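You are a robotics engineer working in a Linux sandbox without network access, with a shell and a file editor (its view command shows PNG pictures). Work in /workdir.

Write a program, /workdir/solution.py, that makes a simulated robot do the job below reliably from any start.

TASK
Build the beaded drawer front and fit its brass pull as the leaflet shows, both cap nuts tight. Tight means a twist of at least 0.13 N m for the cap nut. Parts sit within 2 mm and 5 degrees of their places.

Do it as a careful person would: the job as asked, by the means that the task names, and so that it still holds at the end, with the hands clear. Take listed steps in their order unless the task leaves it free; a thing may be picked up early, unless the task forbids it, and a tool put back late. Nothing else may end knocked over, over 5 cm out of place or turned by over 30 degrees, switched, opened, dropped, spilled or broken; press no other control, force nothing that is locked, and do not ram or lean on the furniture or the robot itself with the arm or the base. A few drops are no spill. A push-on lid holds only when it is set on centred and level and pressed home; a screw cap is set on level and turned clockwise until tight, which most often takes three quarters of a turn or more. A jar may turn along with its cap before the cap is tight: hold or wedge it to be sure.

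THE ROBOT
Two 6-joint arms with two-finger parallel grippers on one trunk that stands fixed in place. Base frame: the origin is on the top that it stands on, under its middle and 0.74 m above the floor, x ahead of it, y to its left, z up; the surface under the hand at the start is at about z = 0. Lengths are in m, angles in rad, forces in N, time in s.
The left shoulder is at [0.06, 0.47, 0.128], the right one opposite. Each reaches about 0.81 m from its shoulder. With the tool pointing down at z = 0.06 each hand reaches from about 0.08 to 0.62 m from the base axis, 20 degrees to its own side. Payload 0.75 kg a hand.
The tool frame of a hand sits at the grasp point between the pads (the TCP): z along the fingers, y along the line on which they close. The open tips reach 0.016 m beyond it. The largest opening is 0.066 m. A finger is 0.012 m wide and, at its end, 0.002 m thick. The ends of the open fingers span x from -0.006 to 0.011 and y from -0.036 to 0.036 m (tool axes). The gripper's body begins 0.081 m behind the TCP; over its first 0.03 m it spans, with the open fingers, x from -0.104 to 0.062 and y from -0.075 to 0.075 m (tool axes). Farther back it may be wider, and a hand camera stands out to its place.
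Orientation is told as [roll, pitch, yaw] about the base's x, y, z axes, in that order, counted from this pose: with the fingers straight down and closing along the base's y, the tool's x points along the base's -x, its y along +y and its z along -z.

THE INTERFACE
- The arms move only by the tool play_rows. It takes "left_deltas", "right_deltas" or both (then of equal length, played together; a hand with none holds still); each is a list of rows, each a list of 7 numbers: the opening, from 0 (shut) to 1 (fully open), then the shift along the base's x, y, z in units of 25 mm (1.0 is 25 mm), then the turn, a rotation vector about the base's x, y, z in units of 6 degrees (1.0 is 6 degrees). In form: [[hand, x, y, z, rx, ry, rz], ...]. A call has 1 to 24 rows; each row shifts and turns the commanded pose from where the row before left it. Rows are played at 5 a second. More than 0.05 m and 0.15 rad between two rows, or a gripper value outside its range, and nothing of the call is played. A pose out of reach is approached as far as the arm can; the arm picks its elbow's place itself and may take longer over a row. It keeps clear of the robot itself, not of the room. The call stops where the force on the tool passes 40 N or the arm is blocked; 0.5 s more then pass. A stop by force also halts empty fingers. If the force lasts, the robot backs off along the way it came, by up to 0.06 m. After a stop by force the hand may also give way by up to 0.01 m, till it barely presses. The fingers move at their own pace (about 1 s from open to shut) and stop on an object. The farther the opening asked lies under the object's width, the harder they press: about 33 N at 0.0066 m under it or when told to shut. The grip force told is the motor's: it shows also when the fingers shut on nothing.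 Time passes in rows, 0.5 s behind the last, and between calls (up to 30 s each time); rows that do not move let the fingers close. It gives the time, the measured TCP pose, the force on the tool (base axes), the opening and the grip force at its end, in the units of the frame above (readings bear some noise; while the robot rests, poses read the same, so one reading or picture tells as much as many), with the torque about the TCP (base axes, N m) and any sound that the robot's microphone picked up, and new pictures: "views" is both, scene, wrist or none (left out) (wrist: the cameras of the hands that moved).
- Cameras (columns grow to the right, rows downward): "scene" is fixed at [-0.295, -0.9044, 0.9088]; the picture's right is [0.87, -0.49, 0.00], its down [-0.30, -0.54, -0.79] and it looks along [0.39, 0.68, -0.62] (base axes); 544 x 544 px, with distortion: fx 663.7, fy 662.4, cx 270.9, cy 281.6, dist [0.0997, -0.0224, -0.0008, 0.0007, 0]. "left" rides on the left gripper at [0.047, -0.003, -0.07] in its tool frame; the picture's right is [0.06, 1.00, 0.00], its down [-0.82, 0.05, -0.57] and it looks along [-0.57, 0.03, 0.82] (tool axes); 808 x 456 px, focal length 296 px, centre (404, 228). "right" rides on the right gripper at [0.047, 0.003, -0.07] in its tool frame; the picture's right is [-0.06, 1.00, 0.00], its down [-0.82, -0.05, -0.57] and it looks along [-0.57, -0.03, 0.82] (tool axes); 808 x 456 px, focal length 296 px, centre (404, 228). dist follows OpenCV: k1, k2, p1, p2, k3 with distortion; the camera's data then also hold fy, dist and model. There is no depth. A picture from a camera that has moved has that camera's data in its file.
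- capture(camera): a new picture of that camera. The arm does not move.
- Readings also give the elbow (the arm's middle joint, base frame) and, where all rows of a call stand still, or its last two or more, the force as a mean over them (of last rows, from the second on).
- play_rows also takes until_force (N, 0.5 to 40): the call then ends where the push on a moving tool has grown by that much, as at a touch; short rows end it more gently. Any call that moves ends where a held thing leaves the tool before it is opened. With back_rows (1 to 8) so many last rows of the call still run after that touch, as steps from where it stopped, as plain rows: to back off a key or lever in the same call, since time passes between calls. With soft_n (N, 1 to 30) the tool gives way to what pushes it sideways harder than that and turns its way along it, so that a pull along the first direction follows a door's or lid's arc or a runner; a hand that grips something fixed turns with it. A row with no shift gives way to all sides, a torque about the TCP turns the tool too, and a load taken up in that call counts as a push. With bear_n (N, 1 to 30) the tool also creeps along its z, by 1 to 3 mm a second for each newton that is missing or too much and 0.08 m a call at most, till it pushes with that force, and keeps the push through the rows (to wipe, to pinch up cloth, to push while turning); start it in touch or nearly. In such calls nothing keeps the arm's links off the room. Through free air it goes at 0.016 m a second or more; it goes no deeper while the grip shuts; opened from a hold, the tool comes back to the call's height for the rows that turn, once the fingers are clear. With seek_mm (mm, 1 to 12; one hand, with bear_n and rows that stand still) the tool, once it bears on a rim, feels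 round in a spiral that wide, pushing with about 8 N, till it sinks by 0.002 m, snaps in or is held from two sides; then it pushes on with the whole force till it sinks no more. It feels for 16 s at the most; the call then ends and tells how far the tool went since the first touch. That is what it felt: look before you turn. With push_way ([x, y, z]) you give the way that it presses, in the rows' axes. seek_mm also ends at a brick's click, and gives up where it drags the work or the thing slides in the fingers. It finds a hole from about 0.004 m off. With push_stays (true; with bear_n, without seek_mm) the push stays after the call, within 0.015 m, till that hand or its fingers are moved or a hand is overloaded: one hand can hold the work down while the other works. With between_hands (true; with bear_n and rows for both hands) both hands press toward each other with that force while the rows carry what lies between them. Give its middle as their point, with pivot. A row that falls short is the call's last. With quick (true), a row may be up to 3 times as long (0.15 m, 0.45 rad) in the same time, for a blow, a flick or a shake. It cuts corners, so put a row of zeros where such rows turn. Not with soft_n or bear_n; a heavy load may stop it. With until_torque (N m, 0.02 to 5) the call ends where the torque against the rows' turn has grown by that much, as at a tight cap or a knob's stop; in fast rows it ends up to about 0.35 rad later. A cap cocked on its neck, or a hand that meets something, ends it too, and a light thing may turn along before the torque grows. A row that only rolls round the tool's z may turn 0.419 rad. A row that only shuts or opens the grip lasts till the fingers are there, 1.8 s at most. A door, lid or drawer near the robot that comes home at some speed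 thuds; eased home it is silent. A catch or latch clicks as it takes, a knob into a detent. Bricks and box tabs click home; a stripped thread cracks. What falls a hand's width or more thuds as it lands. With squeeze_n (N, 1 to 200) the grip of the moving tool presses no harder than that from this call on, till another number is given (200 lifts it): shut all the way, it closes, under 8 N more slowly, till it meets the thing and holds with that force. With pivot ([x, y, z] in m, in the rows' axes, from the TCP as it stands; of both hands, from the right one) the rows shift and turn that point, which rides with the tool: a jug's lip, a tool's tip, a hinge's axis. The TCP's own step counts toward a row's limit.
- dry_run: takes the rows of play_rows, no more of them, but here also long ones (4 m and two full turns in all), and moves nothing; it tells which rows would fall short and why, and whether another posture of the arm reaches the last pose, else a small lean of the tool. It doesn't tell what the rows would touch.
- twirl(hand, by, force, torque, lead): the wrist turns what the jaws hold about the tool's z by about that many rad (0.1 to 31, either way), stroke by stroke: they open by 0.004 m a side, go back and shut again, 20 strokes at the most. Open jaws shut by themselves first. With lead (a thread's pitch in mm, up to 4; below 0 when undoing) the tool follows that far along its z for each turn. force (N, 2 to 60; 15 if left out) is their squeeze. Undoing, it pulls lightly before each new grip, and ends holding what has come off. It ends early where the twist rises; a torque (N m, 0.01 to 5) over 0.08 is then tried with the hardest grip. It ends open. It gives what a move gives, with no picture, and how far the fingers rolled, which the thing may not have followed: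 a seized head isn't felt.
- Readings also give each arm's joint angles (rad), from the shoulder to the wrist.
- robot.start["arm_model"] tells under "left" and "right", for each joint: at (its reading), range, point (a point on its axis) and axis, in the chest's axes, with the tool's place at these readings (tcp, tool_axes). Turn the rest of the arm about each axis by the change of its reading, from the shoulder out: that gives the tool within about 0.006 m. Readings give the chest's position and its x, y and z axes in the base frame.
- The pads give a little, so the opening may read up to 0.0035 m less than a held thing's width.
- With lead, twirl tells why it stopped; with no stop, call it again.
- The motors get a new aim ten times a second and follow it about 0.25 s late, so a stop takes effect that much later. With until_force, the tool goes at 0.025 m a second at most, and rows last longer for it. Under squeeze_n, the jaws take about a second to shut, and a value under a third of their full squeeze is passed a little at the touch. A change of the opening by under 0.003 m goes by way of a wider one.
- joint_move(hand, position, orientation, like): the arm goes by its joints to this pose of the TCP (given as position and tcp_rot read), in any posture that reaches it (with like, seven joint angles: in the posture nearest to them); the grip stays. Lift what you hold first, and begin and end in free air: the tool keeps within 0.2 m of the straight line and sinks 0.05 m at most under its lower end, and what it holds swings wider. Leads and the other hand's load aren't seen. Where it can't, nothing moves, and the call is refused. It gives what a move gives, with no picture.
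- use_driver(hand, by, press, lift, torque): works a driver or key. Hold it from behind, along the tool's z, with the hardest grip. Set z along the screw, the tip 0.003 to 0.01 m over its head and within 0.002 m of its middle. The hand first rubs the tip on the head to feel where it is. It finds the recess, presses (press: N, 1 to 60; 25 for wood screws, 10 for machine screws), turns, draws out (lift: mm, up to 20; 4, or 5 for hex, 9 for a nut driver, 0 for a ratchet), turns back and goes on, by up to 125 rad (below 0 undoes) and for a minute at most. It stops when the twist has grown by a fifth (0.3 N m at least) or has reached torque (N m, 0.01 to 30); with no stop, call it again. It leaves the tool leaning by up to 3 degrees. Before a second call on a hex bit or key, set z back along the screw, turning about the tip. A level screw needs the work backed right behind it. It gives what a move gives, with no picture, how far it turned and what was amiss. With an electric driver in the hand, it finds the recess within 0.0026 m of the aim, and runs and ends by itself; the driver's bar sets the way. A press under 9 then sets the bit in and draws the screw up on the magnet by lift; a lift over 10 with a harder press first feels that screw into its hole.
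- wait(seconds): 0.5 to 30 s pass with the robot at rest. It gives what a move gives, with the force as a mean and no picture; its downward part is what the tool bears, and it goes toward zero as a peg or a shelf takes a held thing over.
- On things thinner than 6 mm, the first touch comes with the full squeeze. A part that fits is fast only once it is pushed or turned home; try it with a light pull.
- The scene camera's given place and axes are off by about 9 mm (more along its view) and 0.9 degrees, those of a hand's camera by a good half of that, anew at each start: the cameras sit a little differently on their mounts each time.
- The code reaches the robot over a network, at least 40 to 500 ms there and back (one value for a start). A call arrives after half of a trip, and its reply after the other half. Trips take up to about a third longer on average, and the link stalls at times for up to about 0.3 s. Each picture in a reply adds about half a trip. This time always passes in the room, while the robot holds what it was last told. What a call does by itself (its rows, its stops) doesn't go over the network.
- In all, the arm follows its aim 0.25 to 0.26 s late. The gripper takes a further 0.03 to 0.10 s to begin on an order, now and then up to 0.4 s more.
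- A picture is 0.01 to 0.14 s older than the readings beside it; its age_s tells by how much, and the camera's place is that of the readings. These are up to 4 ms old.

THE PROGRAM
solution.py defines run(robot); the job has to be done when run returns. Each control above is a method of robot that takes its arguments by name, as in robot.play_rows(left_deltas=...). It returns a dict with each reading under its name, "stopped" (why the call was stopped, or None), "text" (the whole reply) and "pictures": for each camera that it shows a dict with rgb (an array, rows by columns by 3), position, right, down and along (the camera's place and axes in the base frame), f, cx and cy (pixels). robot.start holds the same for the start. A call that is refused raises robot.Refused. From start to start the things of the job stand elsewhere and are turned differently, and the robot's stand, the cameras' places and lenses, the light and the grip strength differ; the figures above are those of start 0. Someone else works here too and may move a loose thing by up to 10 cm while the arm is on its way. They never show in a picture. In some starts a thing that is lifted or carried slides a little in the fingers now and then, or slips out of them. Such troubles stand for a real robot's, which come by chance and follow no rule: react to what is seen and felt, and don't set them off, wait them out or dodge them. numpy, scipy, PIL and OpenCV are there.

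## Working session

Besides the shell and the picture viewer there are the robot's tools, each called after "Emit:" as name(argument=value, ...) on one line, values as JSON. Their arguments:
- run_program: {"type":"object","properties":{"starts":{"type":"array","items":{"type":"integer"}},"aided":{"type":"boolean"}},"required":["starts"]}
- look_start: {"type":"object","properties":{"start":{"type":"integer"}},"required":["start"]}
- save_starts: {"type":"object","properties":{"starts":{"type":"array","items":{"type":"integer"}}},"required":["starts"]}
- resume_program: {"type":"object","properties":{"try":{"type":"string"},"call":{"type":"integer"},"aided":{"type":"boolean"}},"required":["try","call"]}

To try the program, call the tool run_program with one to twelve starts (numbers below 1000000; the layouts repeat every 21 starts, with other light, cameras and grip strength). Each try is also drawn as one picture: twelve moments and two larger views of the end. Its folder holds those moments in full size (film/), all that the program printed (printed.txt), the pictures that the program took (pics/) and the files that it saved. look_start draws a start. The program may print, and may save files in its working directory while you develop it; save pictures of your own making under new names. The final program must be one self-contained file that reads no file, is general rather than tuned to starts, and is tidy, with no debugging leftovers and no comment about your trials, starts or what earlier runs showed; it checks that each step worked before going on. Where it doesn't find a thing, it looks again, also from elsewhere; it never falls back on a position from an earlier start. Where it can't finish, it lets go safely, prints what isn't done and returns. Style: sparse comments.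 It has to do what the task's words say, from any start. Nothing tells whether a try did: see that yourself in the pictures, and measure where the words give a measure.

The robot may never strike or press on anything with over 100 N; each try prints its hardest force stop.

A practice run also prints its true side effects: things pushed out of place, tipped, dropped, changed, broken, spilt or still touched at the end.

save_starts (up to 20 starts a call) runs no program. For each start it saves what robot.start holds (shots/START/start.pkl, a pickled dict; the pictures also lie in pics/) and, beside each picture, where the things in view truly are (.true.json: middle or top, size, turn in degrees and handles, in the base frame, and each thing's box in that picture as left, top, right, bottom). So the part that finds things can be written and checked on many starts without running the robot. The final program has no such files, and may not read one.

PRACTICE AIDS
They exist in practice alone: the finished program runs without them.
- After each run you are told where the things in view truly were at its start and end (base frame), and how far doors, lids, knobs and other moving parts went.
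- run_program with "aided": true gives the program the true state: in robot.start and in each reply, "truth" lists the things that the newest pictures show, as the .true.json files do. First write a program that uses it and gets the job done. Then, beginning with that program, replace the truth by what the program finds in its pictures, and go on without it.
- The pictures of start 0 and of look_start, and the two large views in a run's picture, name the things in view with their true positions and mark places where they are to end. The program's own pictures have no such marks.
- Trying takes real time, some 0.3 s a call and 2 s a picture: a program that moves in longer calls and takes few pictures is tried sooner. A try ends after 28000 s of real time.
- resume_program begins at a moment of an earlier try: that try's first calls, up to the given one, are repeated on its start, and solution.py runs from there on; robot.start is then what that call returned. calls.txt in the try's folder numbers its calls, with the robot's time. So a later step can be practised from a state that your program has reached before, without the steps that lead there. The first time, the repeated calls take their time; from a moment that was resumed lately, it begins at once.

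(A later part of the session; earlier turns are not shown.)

View /workdir/tmp/b.png

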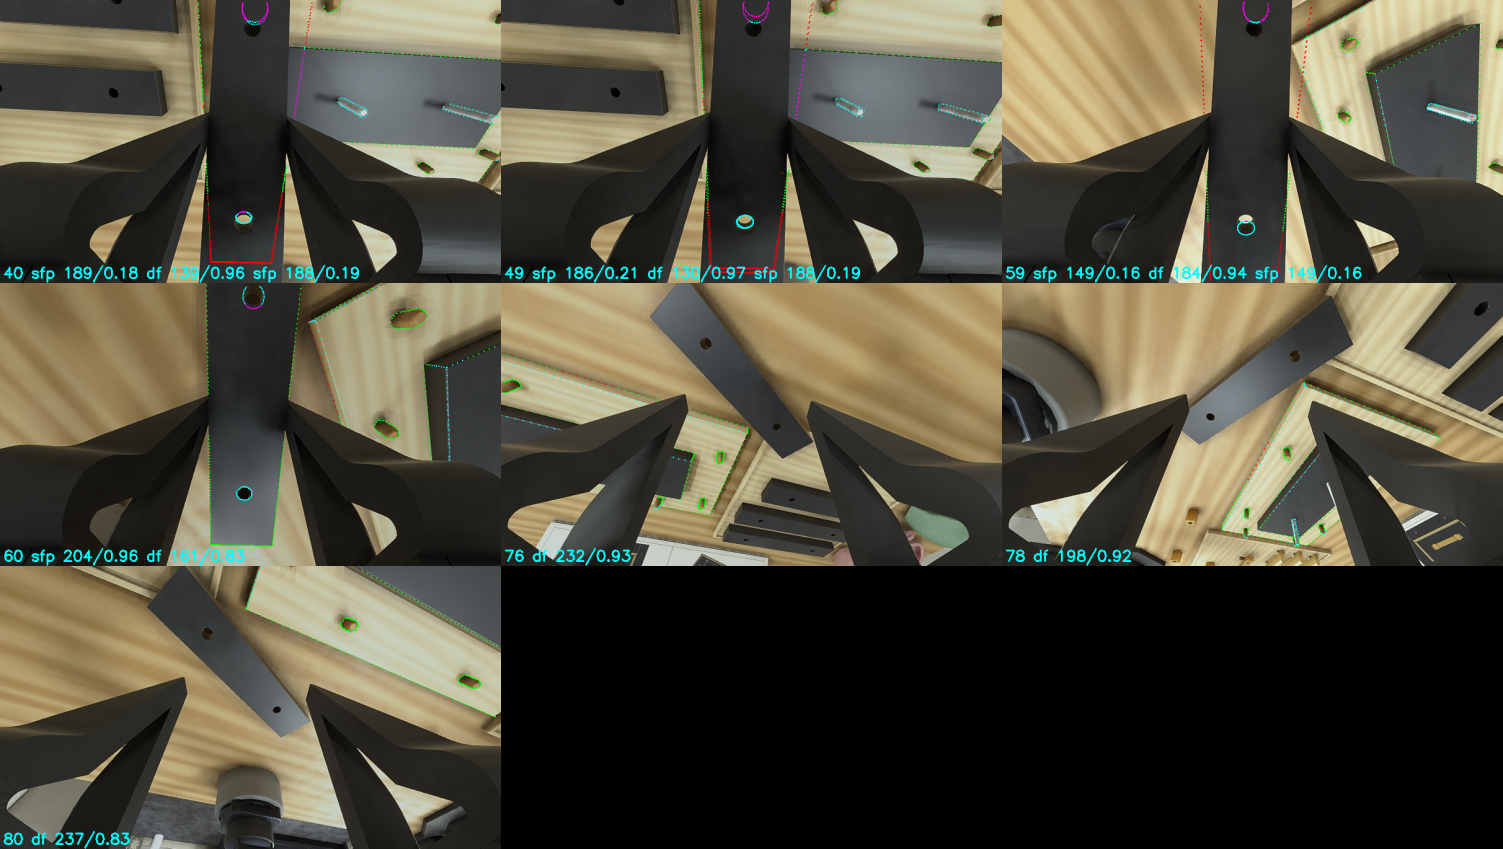

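View /workdir/tmp/a.png

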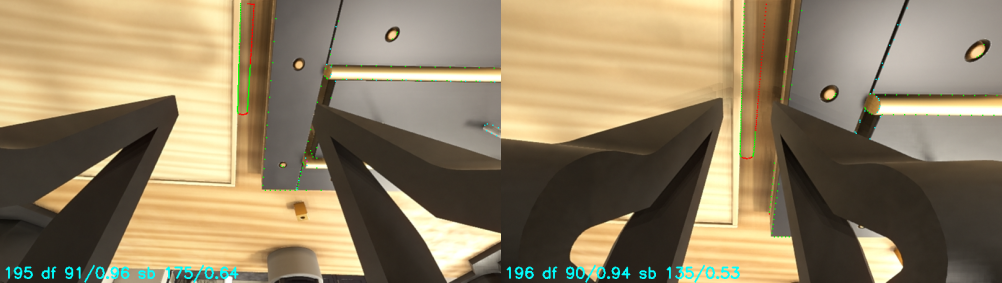

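```bash
cd /workdir; wc -l src/*; cat src/g_job.py
```

```text
   215 src/a_geom.py
   180 src/b_belief.py
   290 src/c_view.py
   409 src/d_world.py
   157 src/e_arm.py
   219 src/f_plan.py
   651 src/g_job.py
  2121 total


# ---------------------------------------------------------------- the job

# the leaflet's steps: part, its places on the drawer front (x, y in mm), its height there,
# its turn in degrees, and the height at which it first meets its dowels, groove or stud
STEPS = [('short frame piece', [(-130, 0), (130, 0)], 12, 90, 26),
         ('long frame piece', [(0, -70), (0, 70)], 12, 0, 26),
         ('long bead', [(0, -45), (0, 45)], 12, 0, 26),
         ('short bead', [(-105, 0), (105, 0)], 12, 90, 26),
         (FOOT, [(-48, 0), (48, 0)], 26, 0, 62),
         (BAR, [(0, 0)], 46, 0, 62),
         (NUT, [(-48, 0), (48, 0)], 54, 0, 62)]
SURVEY = np.array([(-15, 0.2, 0.27, 0, 0), (-72, 0.2, 0.27, 0, 0), (-78, 0.34, 0.28, 0, 0), (-72, 0.47, 0.27, 12, 0),
                   (-55, 0.5, 0.22, 10, 75), (-55, 0.5, 0.22, 10, -75), (-48, 0.47, 0.27, 12, 0),
                   (-45, 0.34, 0.28, 0, 0), (-20, 0.47, 0.27, 12, 0), (-10, 0.34, 0.28, 0, 0)])
PARKED = (0, 0.22, 0.26)
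MEETING = shift(0.27, 0, 0.13)
STUD, SEAT, THREAD, LEAD, STROKE = 48 * MM, 54 * MM, 6 * MM, 1 * MM, 2.7
# the pads creep, so a wrist that has come to rest reads only about half of the twist that it gave
TIGHT, RESTING = 0.13, 0.5
# a picture that makes no sense shows as an error in the sums
MISHAPS = Trouble, ValueError, IndexError, cv2.error


def fingertips_on(part):
    return inv(part.local) @ FINGERTIPS


class Job:
    def __init__(self, robot):
        self.world = World()
        self.arms = [Arm(self.world.belief, side, robot) for side in ('left', 'right')]
        self.steps = [(kind, [flat(x * MM, y * MM, z * MM, np.radians(yaw)) for x, y in places], rim * MM)
                      for kind, places, z, yaw, rim in STEPS]
        self.active, self.slot, self.surveys, self.attempts = self.arms[0], 0, 0, 0
        self.last_seen, self.faults, self.upset = {}, [], False
        self.frictions, self.free_run, self.second_goes = [], 0, 0
        for arm in self.arms:
            arm.reply = robot.start
            self.world.open_view(arm)

    def load(self, arm):
        return next((thing for thing in self.world.things if thing.parent is arm), None)

    def use(self, arm):
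        if self.active is not arm:
            self.park(self.active)
        self.active = arm

    def park(self, arm):
        self.travel(arm, arm.facing(*PARKED), picture=False)

    def raised(self, arm, tool):
        """The tool pose at carrying height."""
        load = self.load(arm)
        lowest = (tool @ FINGERTIPS)[2, 3]
        if load:
            lowest = min(lowest, apply(tool @ load.local, load.shape.corners)[:, 2].min())
        return arm.within_reach(shift(z=max(0, CARRY - lowest)) @ tool)

    def travel(self, arm, goal, picture=True):
        start = self.raised(arm, arm.pose)
        if start[2, 3] > arm.pose[2, 3] + 0.01:
            arm.glide(start, pace=0.02)
        load = self.load(arm)
        arm.glide(*Terrain(self.world, load).way(arm, goal, load), picture=picture)

    def recover(self):
        """Lifts the hands clear after a mishap, and checks that they still hold their loads."""
        for arm in sorted(self.arms, key=lambda arm: self.load(arm) is not None):
            part = self.load(arm)
            arm.play([arm.lead(arm.q, 0)] * 2)
            if part and arm.width < part.shape.size[1] - 4 * MM:
                self.lose(part)
            elif part:
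                self.leave_on_stud(part)
            if not self.load(arm):
                arm.set_grip(max(arm.width + 0.008, arm.grip * OPENING))
            if arm.pose[2, 3] < 0.18:
                arm.glide(arm.within_reach(drawn_back(arm.pose, 0.025)), pace=0.008)
                arm.glide(self.raised(arm, arm.pose))
            if arm is not self.active:
                self.park(arm)
            arm.jump(arm.pose)

    # ------------------------------------------------------------ looking for things

    def look(self, arm, tool, grip=0):
        arm.grip = 0 if self.load(arm) else grip
        self.travel(arm, arm.within_reach(tool))
        return self.world.open_view(arm)

    def look_around(self, point, arm=None, close=False):
        """Views of a point from three sides."""
        arm = arm or min(self.arms, key=lambda arm: norm(arm.shoulder - point) - 0.05 * (arm is self.active))
        self.use(arm)
        x, y = (point - arm.shoulder)[:2]
        azimuth, radius = np.degrees(np.arctan2(y, x)) * np.sign(arm.shoulder[1]), np.hypot(x, y)
        reach = np.clip(radius, 0.2, 0.58 if close else 0.5)
        points, room = hand_points(OPENING)
        for roll in (-90, 0, 90):
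            tool = arm.facing(azimuth, reach, 0.105 if close else 0.22, 150 * max(0, radius - reach), roll)
            tool = tool @ shift(x=0.02)
            rise = Terrain(self.world, self.load(arm)).intrusion(apply(tool, points), room + 0.01)
            yield self.look(arm, shift(z=min(rise, 0.06)) @ tool, close)

    def survey(self):
        """Looks over the whole table with both hands, each time from somewhat other places."""
        world, views = self.world, []
        swerve = np.array([4, 0.02, -0.02, 0, 25]) * np.sin(2 * self.surveys)
        self.surveys += 1
        for arm in self.arms:
            self.use(arm)
            own = [self.look(arm, arm.facing(*outlook + swerve)) for outlook in SURVEY]
            if not world.calibrate(own) and world.front:
                own += self.look_around(world.front.pose[:3, 3], arm)
                world.calibrate(own)
            views += own
        if not world.front:
            raise Trouble('the drawer front is not found')
        world.discover(views)
        return views

    def find_front(self):
        """Looks for the drawer front afresh, for it may have been moved."""
        world = self.world
        for view in self.look_around(world.front.pose[:3, 3], self.active):
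            score, T = world.sighting(view)
            if score:
                world.front.loosen(50, 50, 0, 0, 0, 300)
                if world.register(view, T):
                    note('  front', world.front.pose[:3, 3] * 1e3)
                    return
        raise Trouble('the drawer front is not found')

    def lose(self, part):
        self.last_seen[part.kind] = part.pose
        self.world.remove(part)

    def watch(self, T, close=False):
        views = []
        for view in self.look_around(T[:3, 3], close=close):
            self.world.follow(view, self.world.front)
            views.append(view)
        return views

    def identify(self, views, kind, near=None):
        """Looks closely at the likeliest spots in these views till one of them holds the part."""
        for lead in self.world.leads(views, kind, near)[:3]:
            if self.world.examine(views + self.watch(lead, close=True), kind, lead):
                return

    def search(self, kind):
        """Looks where a part was last seen, and then everywhere."""
        world, near = self.world, self.last_seen.pop(kind, None)
        if near is not None:
            self.identify(self.watch(near), kind, near)
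        if not world.loose(kind):
            for thing in list(world.things):
                if any({kind, thing.kind} <= set(kinds) for kinds in LOOKALIKES):
                    world.remove(thing)
            views = self.survey()
            note('  surveyed', [(t.kind, (t.pose[:2, 3] * 1e3).round().tolist()) for t in world.loose(kind)])
            if not world.loose(kind):
                self.identify(views, kind)

    # ------------------------------------------------------------ taking and letting go

    def close_in(self, arm, part, grasp):
        """Brings the fingers round a part in two steps, each after a look at it."""
        world = self.world
        part.loosen(2, 2, 1, 3, 3, 20)
        for distance in (part.shape.depth + 0.012, 0):
            view = world.open_view(arm)
            world.follow(view, world.front)
            if not world.follow(view, part, 3).good:
                return False
            arm.grip = opening_for(part.shape) / OPENING
            goal = arm.within_reach(drawn_back(unleaned(part) @ grasp, distance))
            arm.glide(goal, pace=0.012 if distance else 0.006, picture=bool(distance))
        arm.settle(unleaned(part) @ grasp, 2)
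        return True

    def grip(self, arm, part, grasp):
        arm.set_grip(0)
        if not -4 * MM < arm.width - part.shape.size[1] < 1.5 * MM:
            arm.set_grip(max(opening_for(part.shape), arm.width + 0.006))
            return False
        part.correct(offset(inv(part.pose) @ unleaned(part)))
        part.loosen(1, 3, 0.7, 30, 15, 40)
        part.attach(arm)
        T, H = self.world.belief.relative(part, arm)
        self.world.belief.observe(H[1::2], offset(inv(T) @ inv(grasp))[1::2], np.array([0.3, 20, 10]) * MM)
        self.attempts = 0
        note('  grasp', offset(inv(grasp @ FINGERTIPS) @ fingertips_on(part)) * 1e3)
        return True

    def pick(self, arm, part, grasp):
        self.use(arm)
        arm.grip = 1
        self.travel(arm, self.raised(arm, part.pose @ grasp))
        there = self.close_in(arm, part, grasp)
        if not (there and self.grip(arm, part, grasp)):
            self.world.misses.append(part.pose)
            self.lose(part)
            raise Trouble(('the grip missed the %s' if there else 'the %s is not where it was') % part.kind)
        if not self.leave_on_stud(part):
            arm.glide(arm.within_reach(shift(z=0.022) @ arm.pose), pace=0.008)

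    def release(self, arm, part, parent, gap):
        arm.set_grip(part.shape.size[1] + 2 * gap)
        part.attach(parent)
        part.loosen(3 if part.kind == 'long bead' else 1, 1, 3, 30, 30, 20)
        arm.glide(arm.within_reach(drawn_back(arm.pose, 0.024)), pace=0.008)
        arm.grip = 1
        arm.glide(self.raised(arm, arm.pose), pace=0.015, picture=True)
        return self.behold(arm, part)

    def behold(self, arm, part):
        view = self.world.open_view(arm)
        self.world.follow(view, self.world.front)
        return self.world.follow(view, part, 3).good

    def seated(self, arm, part, place, seen):
        """Whether a part that was let go lies at its place; in doubt it is looked at from both sides."""
        above = arm.pose
        for side in (1, -1, 0):
            miss = inv(place) @ part.local
            if part.kind == NUT:
                miss = miss @ turn(2, -yaw_of(miss))
            _, aside, high = abs(apply(miss, part.shape.corners) - part.shape.corners).max(0)
            note('  placed', seen, offset(miss) * 1e3, '%.1f %.1f' % (aside * 1e3, high * 1e3))
            if seen and aside < 3 * MM and high < 3.5 * MM and abs(yaw_of(miss)) < np.radians(3.5):
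                return True
            if side:
                way = self.world.front.pose[:3, :3] @ place[:3, 1]
                way *= side * np.sign(way @ (arm.shoulder - above[:3, 3]))
                part.loosen(1, 0.3, 3, 10, 30, 10)
                arm.glide(arm.within_reach(shift(*0.055 * way) @ above), picture=True)
                seen = self.behold(arm, part)
        return False

    def check_top(self, arm, bead):
        """Tells the round top of a held bead from its flat base, which the outline does not show."""
        self.travel(arm, arm.within_reach(shift(z=0.01) @ self.raised(arm, arm.pose)))
        self.slacken(arm, bead, 2, 20)
        bead.loosen(0, 0, 0, 20 if bead.shape not in TOPPLED else 150, 0, 0)
        view = self.world.open_view(arm)
        if not self.world.follow(view, bead, 6).good:
            raise Trouble('the %s is not seen in the hand' % bead.kind)
        standing, lying, inverted = postures(bead.kind)
        roundness = view.roundness(bead.shape, inv(view.pose) @ bead.pose)
        note('  round', bead.shape is lying, '%.1f' % roundness)
        bead.may_be_inverted = bead.shape is lying
        if roundness < 0 and bead.shape is lying:
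            bead.relabel(turn(2, np.pi))
        elif roundness < 0:
            bead.shape = inverted

    def hand_over(self, giver, bead):
        """Rolls a toppled bead by a quarter turn: one hand holds it out aslant, the other takes it."""
        world, taker = self.world, self.arms[1 - self.arms.index(giver)]
        shapes, held = postures(bead.kind), fingertips_on(bead)[0, 3]
        before, after = bead.shape, shapes[shapes.index(bead.shape) - 1]
        quarter = before.upright @ turn(2, np.pi * (held < 0)) @ inv(after.upright)
        offered = MEETING @ turn(0, -np.sign(taker.shoulder[1]) * np.pi / 4) @ shapes[0].turns
        tools = offered @ inv(bead.local @ quarter)
        self.travel(giver, tools[tools[:, 2, 2].argmin()])
        self.slacken(giver, bead, 2, 20)
        if not world.follow(world.open_view(giver), bead, 6).good:
            raise Trouble('the %s is not seen in the hand' % bead.kind)
        grasp = grasp_at(after, abs(fingertips_on(bead)[0, 3]) - min(0.36 * after.size[0], 0.045))
        bead.relabel(quarter)
        bead.shape = after
        try:
            taker.grip = 1
            self.travel(taker, drawn_back(bead.pose @ grasp, 0.08))
            if not (self.close_in(taker, bead, grasp) and self.grip(taker, bead, grasp)):
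                raise Trouble('the %s is not handed over' % bead.kind)
        except Trouble:
            bead.relabel(inv(quarter))
            bead.shape = before
            raise
        self.active = taker
        giver.set_grip(opening_for(before))
        giver.glide(drawn_back(giver.pose, 0.06), pace=0.012)
        self.park(giver)

    # ------------------------------------------------------------ setting down

    def slacken(self, arm, part, slide, swing):
        """Allows for a slide between the fingertips and a swing about them, in mm and mrad."""
        A = adjoint(inv(part.local) @ FINGERTIPS)
        self.world.belief.loosen(part.index, A @ spread(slide, 0.05, slide, 3, swing, 2) @ A.T)

    def look_down(self, arm, part, slide):
        """Measures the held part and the drawer front in one picture."""
        world = self.world
        self.slacken(arm, part, slide, 10 * slide)
        view = world.open_view(arm)
        held, front = world.follow(view, part, 3), world.follow(view, world.front, 3)
        if not held.good:
            held = world.follow(view, part, 6)
        note('  look', '%.2f %.2f' % (held.support, front.support), fingertips_on(part)[:3, 3] * 1e3)
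        return held.good, front.good

    def lay_down(self, arm, part, spot):
        def tool(height):
            return shift(z=height) @ spot @ inv(part.local)
        self.travel(arm, self.raised(arm, tool(0)))
        self.look_down(arm, part, 2)
        arm.glide(arm.within_reach(tool(0.02)), pace=0.015, picture=True)
        self.look_down(arm, part, 0.5)
        arm.glide(tool(0.004), pace=0.005)
< truncated lines 325-368 >
...n_reach(tool(rim + above)), pace=0.008, picture=True)
                self.look_down(arm, part, 0.3)
            arm.settle(tool(rim + 0.003), 2)
            note('  hover', offset(inv(goal(rim + 0.003)) @ part.pose) * 1e3, 'sd', np.sqrt(np.diag((lambda H: H @ world.belief.P @ H.T)(world.belief.relative(part, world.front)[1]))) * 1e3)
            arm.creep(part.pose[:3, 3], np.array([goal(rim + z * MM)[:3, 3] for z in (3, 2, 0.5, -1, -2.5, -4)]))
            note('  first', offset(inv(goal(rim)) @ part.pose) * 1e3)

        def sink():
            """Pushes on while the part yields, and feels round where it does not."""
            last, paths = rim, [spiral(2 * MM), spiral(2.5 * MM, 2.3), spiral(4 * MM)]
            while height() > seat() + 1.5 * MM:
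                now = height()
                if now < last - 1.8 * MM:
                    arm.glide(tool(max(seat() - 0.004, now - 0.022)), pace=0.005, free=False)
                elif paths and not (part.kind == 'long bead' and now < rim - 0.004 and len(paths) < 3):
                    arm.creep(part.pose[:3, 3], apply(goal(now - 0.004), paths.pop(0)))
                else:
                    return False
                last = now
                note('  push ', offset(inv(goal(seat())) @ part.pose) * 1e3, len(paths))
            return True

        # the camera sees a held part from behind, which makes a square far end seem a little too far
        aside = ahead = np.array([0 if part.kind == NUT or 'bead' in part.kind else 0.6 * MM, 0, 0])
        self.travel(arm, self.raised(arm, tool(rim + 0.02)))
        held, front = self.look_down(arm, part, 3)
        if not front:
            self.find_front()
        if not (held and front):
            raise Trouble('the %s and its place are not both in sight' % part.kind)
        for other in np.roll(spiral(1.5 * MM), 4 - 4 * self.attempts, axis=0)[:4]:
            touch_down()
            home = threaded() if part.kind == NUT else sink()
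            if part.kind == 'long bead' and height() < rim - 0.004:
                return self.bed_in(arm, part, rim)
            if home or part.kind == 'short bead' and height() < rim - 0.006:
                return
            aside = ahead + other * (0.7, 1, 0)
            self.slacken(arm, part, 0.3, 20)
            arm.glide(arm.within_reach(shift(z=rim + 0.012 - height()) @ arm.pose), pace=0.006)
        raise Trouble('the %s does not go in' % part.kind)

    def bed_in(self, arm, bead, rim):
        """A long bead may have one end on the frame: it is drawn toward its lower end till both are in the groove."""
        front = self.world.front
        for _ in range(3):
            bead.loosen(3, 0, 0, 0, 0, 0)
            self.slacken(arm, bead, 1.5, 60)
            arm.play([arm.aim], True)
            self.look_down(arm, bead, 0.1)
            T = inv(front.pose) @ bead.pose
            top = T[2, 3] + abs(T[2, 0]) * bead.shape.size[0] / 2
            note('  askew' if top > rim - 1.5 * MM else '  level', T[:3, 3] * 1e3, '%.0f top %.1f' % (T[2, 0] * 1e3, top * 1e3), front.pose[:2, 3] * 1e3)
            if top < rim - 1.5 * MM:
                return
            way = front.pose[:3, 0] * -np.sign(T[2, 0] * T[0, 0])
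            drawn = shift(*np.clip(abs(T[0, 3]) + 0.003, 0.006, 0.012) * way) @ arm.pose
            arm.glide(shift(z=0.002) @ drawn, shift(z=-0.011) @ drawn, pace=0.003, free=False)
            front.loosen(3, 1, 0, 0, 0, 8)

    # ------------------------------------------------------------ screwing down

    def leave_on_stud(self, part):
        """A nut in line with a stud belongs to it from now on: lifting it could lift the drawer front."""
        world = self.world
        x, y, z = (inv(world.front.pose) @ part.pose)[:3, 3]
        if part.shape is SHAPES[NUT] and np.hypot(abs(x) - STUD, y) < 3 * MM and -4 * MM < z - SEAT < 9.5 * MM:
            world.remove(part)
            T = shift(np.sign(x) * STUD, 0, SEAT + np.clip(z - SEAT, 0, THREAD - 0.7 * LEAD))
            return world.add(part.shape, T, spread(0.7, 0.7, 1, 1, 1, 1), world.front)

    def mounted(self):
        return next((nut for nut in self.world.loose(NUT) if nut.parent is self.world.front), None)

    def round_nut(self, arm, nut, height):
        """The upright tool pose, at the wrist's present turn, with the fingertips so far above a nut's bottom.

        To be run down a nut is held near the wrist's axis, to be twisted hard near the fingertips' middle.
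        """
        T = nut.pose @ shift(z=FINGERTIPS[2, 3] + height) @ DOWN
        return T @ turn(2, yaw_of(inv(T) @ arm.pose)) @ shift(x=-2.2 * MM if self.free_run < 1 else -0.8 * MM)

    def sight_nut(self, arm, nut):
        """Finds a nut on its stud in the newest picture; the drawer front may have been dragged along."""
        world, view = self.world, self.world.open_view(arm)
        for doubt in (1, 6):
            world.front.loosen(doubt, doubt, 0, 0, 0, 6 * doubt)
            fits = world.follow(view, world.front, 3 * doubt), world.follow(view, nut, 3)
            note('  sight', doubt, '%.2f %.2f' % (fits[0].support, fits[1].support), offset(inv(self.round_nut(arm, nut, 0.0055)) @ arm.pose)[:3] * 1e3, world.front.pose[:2, 3] * 1e3, '%.1f' % np.degrees(yaw_of(world.front.pose)))
            if fits[1].good:
                break
        return fits[0].good, fits[1].good

    def return_to(self, arm, nut):
        """Brings the fingers back round a nut that is on its stud."""
        arm.grip = 1
        for height in (0.05, 0.025):
            arm.glide(arm.within_reach(self.round_nut(arm, nut, height)), pace=0.012, picture=True)
            front, seen = self.sight_nut(arm, nut)
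            if not front:
                self.find_front()
                raise Trouble('the drawer front has moved')
            if not seen:
                self.lose(nut)
                raise Trouble('the cap nut has come off')
        arm.grip = opening_for(nut.shape) / OPENING
        arm.glide(arm.within_reach(self.round_nut(arm, nut, 0.0075)), pace=0.005)

    def regrip(self, arm, nut):
        """Lets go of a nut, winds the wrist back, looks and grips again well clear of the bar."""
        arm.set_grip(opening_for(nut.shape))
        if arm.roll(-STROKE, picture=True):
            raise Trouble('the wrist is held up')
        if not self.sight_nut(arm, nut)[1]:
            raise Trouble('the cap nut is out of sight')
        arm.settle(self.round_nut(arm, nut, 0.0055), 2.5, 3)
        arm.set_grip(0)
        if abs(arm.width - nut.shape.size[1]) > 4 * MM:
            raise Trouble('the grip missed the cap nut')

    def stroke(self, arm, nut):
        """Turns a nut till the wrist's end or its seat, and gives the twist beyond the wrist's friction.

        Near the seat it goes step by step, as fingers that slip far squeeze the nut out.
        """
        twist = 0
        while arm.aim[5] < STROKE - 0.1 and twist < TIGHT:
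            step = min(max(self.free_run, 0.34), STROKE - arm.aim[5])
            self.free_run -= step
            if arm.roll(arm.aim[5] + step, 0.4 if step > 1 else 0.18):
                raise Trouble('the cap nut has slipped from the fingers')
            twist = (arm.twist - np.median(self.frictions or arm.twist)) / RESTING
            if twist < TIGHT:
                self.frictions.append(arm.twist)
            if nut.local[2, 3] > SEAT and (twist < TIGHT or step > 1):
                nut.local[2, 3] -= LEAD * step / (2 * np.pi)
        note('  stroke left %.1f twist %.2f w %.1f' % (self.free_run, twist, arm.width * 1e3), 'free %.2f' % np.median(self.frictions))
        return twist

    def fasten(self, arm, nut, places):
        """Runs a nut down, and twists it on till several fresh grips in a row show it tight."""
        slot = np.argmin([abs(place[0, 3] - nut.local[0, 3]) for place in places])
        place, twists, tight = places[slot], [], False
        for _ in range(22):
            self.regrip(arm, nut)
            twist = self.stroke(arm, nut)
            twists = twists + [twist] if twist >= TIGHT else []
            tight = len(twists) >= 5 or len(twists) >= 3 and np.mean(twists[-3:]) > 2.4 * TIGHT
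            if tight:
                break
        print('Cap nut: the wrist holds %.2f N m at rest.' % (RESTING * max(twists, default=0)))
        note('  twist', _ + 1, np.array(twists) * RESTING * 100, 'F %.0f' % arm.reply[arm.side + '_grasp_force'])
        nut.local, self.frictions, self.free_run = place.copy(), [], 0
        seen = self.release(arm, nut, self.world.front, 0.0075)
        arm.jump(arm.pose)
        down = self.seated(arm, nut, place, seen)
        if not down and self.second_goes < 2:
            self.second_goes += 1
            self.lose(nut)
            raise Trouble('the cap nut is not down on the bar')
        if not (down and tight):
            self.faults.append('a cap nut is not tight')
        self.world.merge(nut, places.pop(slot))

    # ------------------------------------------------------------ the steps

    def choose(self, kind, places):
        """The part and the place to go on with, and how to take the part."""
        parts = self.world.loose(kind)
        if not parts:
            raise Trouble('no %s is found' % kind)
        plans = {(i, j): Planner(self.world, self.arms, part, self.world.front.pose @ place).pick()
                 for i, part in enumerate(parts) for j, place in enumerate(places)}

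        def total(pair):
            """A part that has come to lie on the drawer front goes first."""
            rest = [plan[0] for (i, j), plan in plans.items() if i != pair[0] and j != pair[1]]
            in_the_way = self.world.on_front(*parts[pair[0]].pose[:2, 3])
            return min(plans[pair][0], 100) + 0.9 * min(*rest, 100, 100) - 10 * in_the_way
        i, j = min(plans, key=total)
        return parts[i], j, plans[i, j]

    def fetch(self, kind, places):
        if kind in self.last_seen or not self.world.loose(kind):
            self.search(kind)
        part, self.slot, (cost, arm, symmetry, grasp) = self.choose(kind, places)
        note(arm.robot.n, 'pick', kind, arm.side, 'cost %.1f' % cost, part.pose[:3, 3] * 1e3, 'tilt %.0f' % np.degrees(np.arcsin(grasp[0, 2])), 'x %.0f' % ((grasp @ FINGERTIPS)[0, 3] * 1e3), 'TOPPLED' * (part.shape in TOPPLED))
        if np.isinf(cost):
            self.lose(part)
            raise Trouble('the %s is out of reach' % kind)
        part.relabel(symmetry)
        self.pick(arm, part, grasp)

    def advance(self, kind, places, rim):
        if not self.world.front:
            for arm in self.arms:
                arm.jump(arm.facing(*PARKED))
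            self.survey()
            checkpoint(self)
        if self.mounted():
            self.return_to(self.active, self.mounted())
        elif not self.load(self.active):
            self.fetch(kind, places)
        if self.load(self.active):
            self.deliver(self.active, self.load(self.active), places, rim)
        if self.mounted():
            self.fasten(self.active, self.mounted(), places)

    def deliver(self, arm, part, places, rim):
        """Takes a held part one move nearer to its place."""
        world, kind = self.world, part.kind
        stuck, self.attempts = self.attempts >= 2, self.attempts + 1
        if part.may_be_inverted and not stuck:
            self.check_top(arm, part)
        toppled = part.shape in TOPPLED
        if toppled and 'bead' in kind and not stuck:
            return self.hand_over(arm, part)
        goal, final = Planner(world, self.arms, part, world.front.pose @ places[self.slot]).put(arm, stuck)
        note(arm.robot.n, '  put', final, goal[:3, 3] * 1e3, 'w %.1f' % (arm.width * 1e3))
        if toppled or not final:
            if not self.lay_down(arm, part, goal) or final or stuck:
                self.lose(part)
            return
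        place = inv(world.front.pose) @ goal
        self.insert(arm, part, place, rim)
        if kind == NUT:
            return
        if not self.seated(arm, part, place, self.release(arm, part, world.front, 0.0025 if rim < 0.03 else 0.005)):
            part.attach(None)
            raise Trouble('the %s does not sit right' % kind)
        miss = offset(inv(place) @ part.local)
        world.merge(part, place @ flat(*np.clip(miss[:2], -0.6 * MM, 0.6 * MM), 0, miss[5] * (kind == FOOT)))
        places.pop(self.slot)

    def inspect(self):
        """Looks the work over; a frame piece or bead that has left its place has to be fitted again."""
        world = self.world
        self.find_front()
        views = self.watch(world.front.pose)
        for number, (shape, local) in reversed(list(enumerate(world.fitted))):
            T = world.front.pose @ local
            fits = [view.best_fit(shape, inv(view.pose) @ T, spread(2, 2, 1, 3, 3, 5), world.scene(view), 2)
                    for view in views]
            note('  inspect', shape.kind, *['%.0f/%.2f' % (fit.seen, fit.support) for fit in fits])
            if local[2, 3] < 0.02 and sum(fit.seen * (0.5 - fit.support) for fit in fits) > 5:
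                world.unmerge(number)
                self.steps.insert(0, (shape.kind, [local], 0.026))

    def stand_clear(self):
        if self.load(self.active):
            self.attempts = 2
            self.deliver(self.active, self.load(self.active), *self.steps[0][1:])
        self.park(self.active)

    def attempt(self, action, *arguments):
        """Tells whether an action went through; after a mishap the hands are first lifted clear."""
        try:
            if self.upset:
                self.recover()
            self.upset = False
            checkpoint(self)
            action(*arguments)
        except MISHAPS as mishap:
            note(self.active.robot.n, 'TROUBLE', mishap, '' if isinstance(mishap, Trouble) else _tb.format_exc())
            print('Trying again: %s.' % mishap)
            self.upset = True
        return not self.upset

    def work(self):
        moves, inspections = 0, 0
        while self.steps and moves < 14:
            kind, places, rim = self.steps[0]
            count = len(places)
            self.attempt(self.advance, kind, places, rim)
            moves = 0 if len(places) < count else moves + 1
            if not places:
                self.steps.pop(0)
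            if not self.steps and inspections < 3:
                inspections += 1
                if not any(self.attempt(self.inspect) for _ in range(3)):
                    self.faults.append('the last look at the work')

    def finish(self):
        """Sets down what is still held, takes the hands clear and tells what is left undone."""
        any(self.attempt(self.stand_clear) for _ in range(3))
        self.faults += ['%d x %s not fitted' % (len(places), kind) for kind, places, _ in self.steps]
        print('Not done: %s.' % '; '.join(self.faults) if self.faults else 'Done.')


def run(robot):
    job = Job(robot)
    job.work()
    job.finish()
```

```bash
cd /workdir; cat dev/final.sh dev/mk.sh tmp/sub.py; ls runs | tail -20
```

```text
#!/bin/bash
cd /workdir; cat src/[a-z]_*.py | grep -vE '^ *(note|checkpoint)\(' > ${1:-solution.py}; python -m py_compile ${1:-solution.py} && wc -l ${1:-solution.py}
#!/bin/bash
cd /workdir; cat src/[a-z]_*.py dev/tail.py "$@" > solution.py; python -m py_compile solution.py && wc -l solution.py
def sub(f,a,b,n=1):
    import glob
    f=glob.glob('/workdir/src/%s_*.py'%f)[0] if len(f)==1 else f
    s=open(f).read(); assert s.count(a)>=1,(f,a); assert n==0 or s.count(a)==n,(f,a,s.count(a)); open(f,'w').write(s.replace(a,b))
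032_start227
032_start228
032_start229
032_start232
032_start238
033_start0
033_start1
034_start253
034_start254
034_start258
034_start259
034_start261
034_start262
034_start263
034_start264
034_start266
034_start267
034_start271
034_start272
035_start267
```

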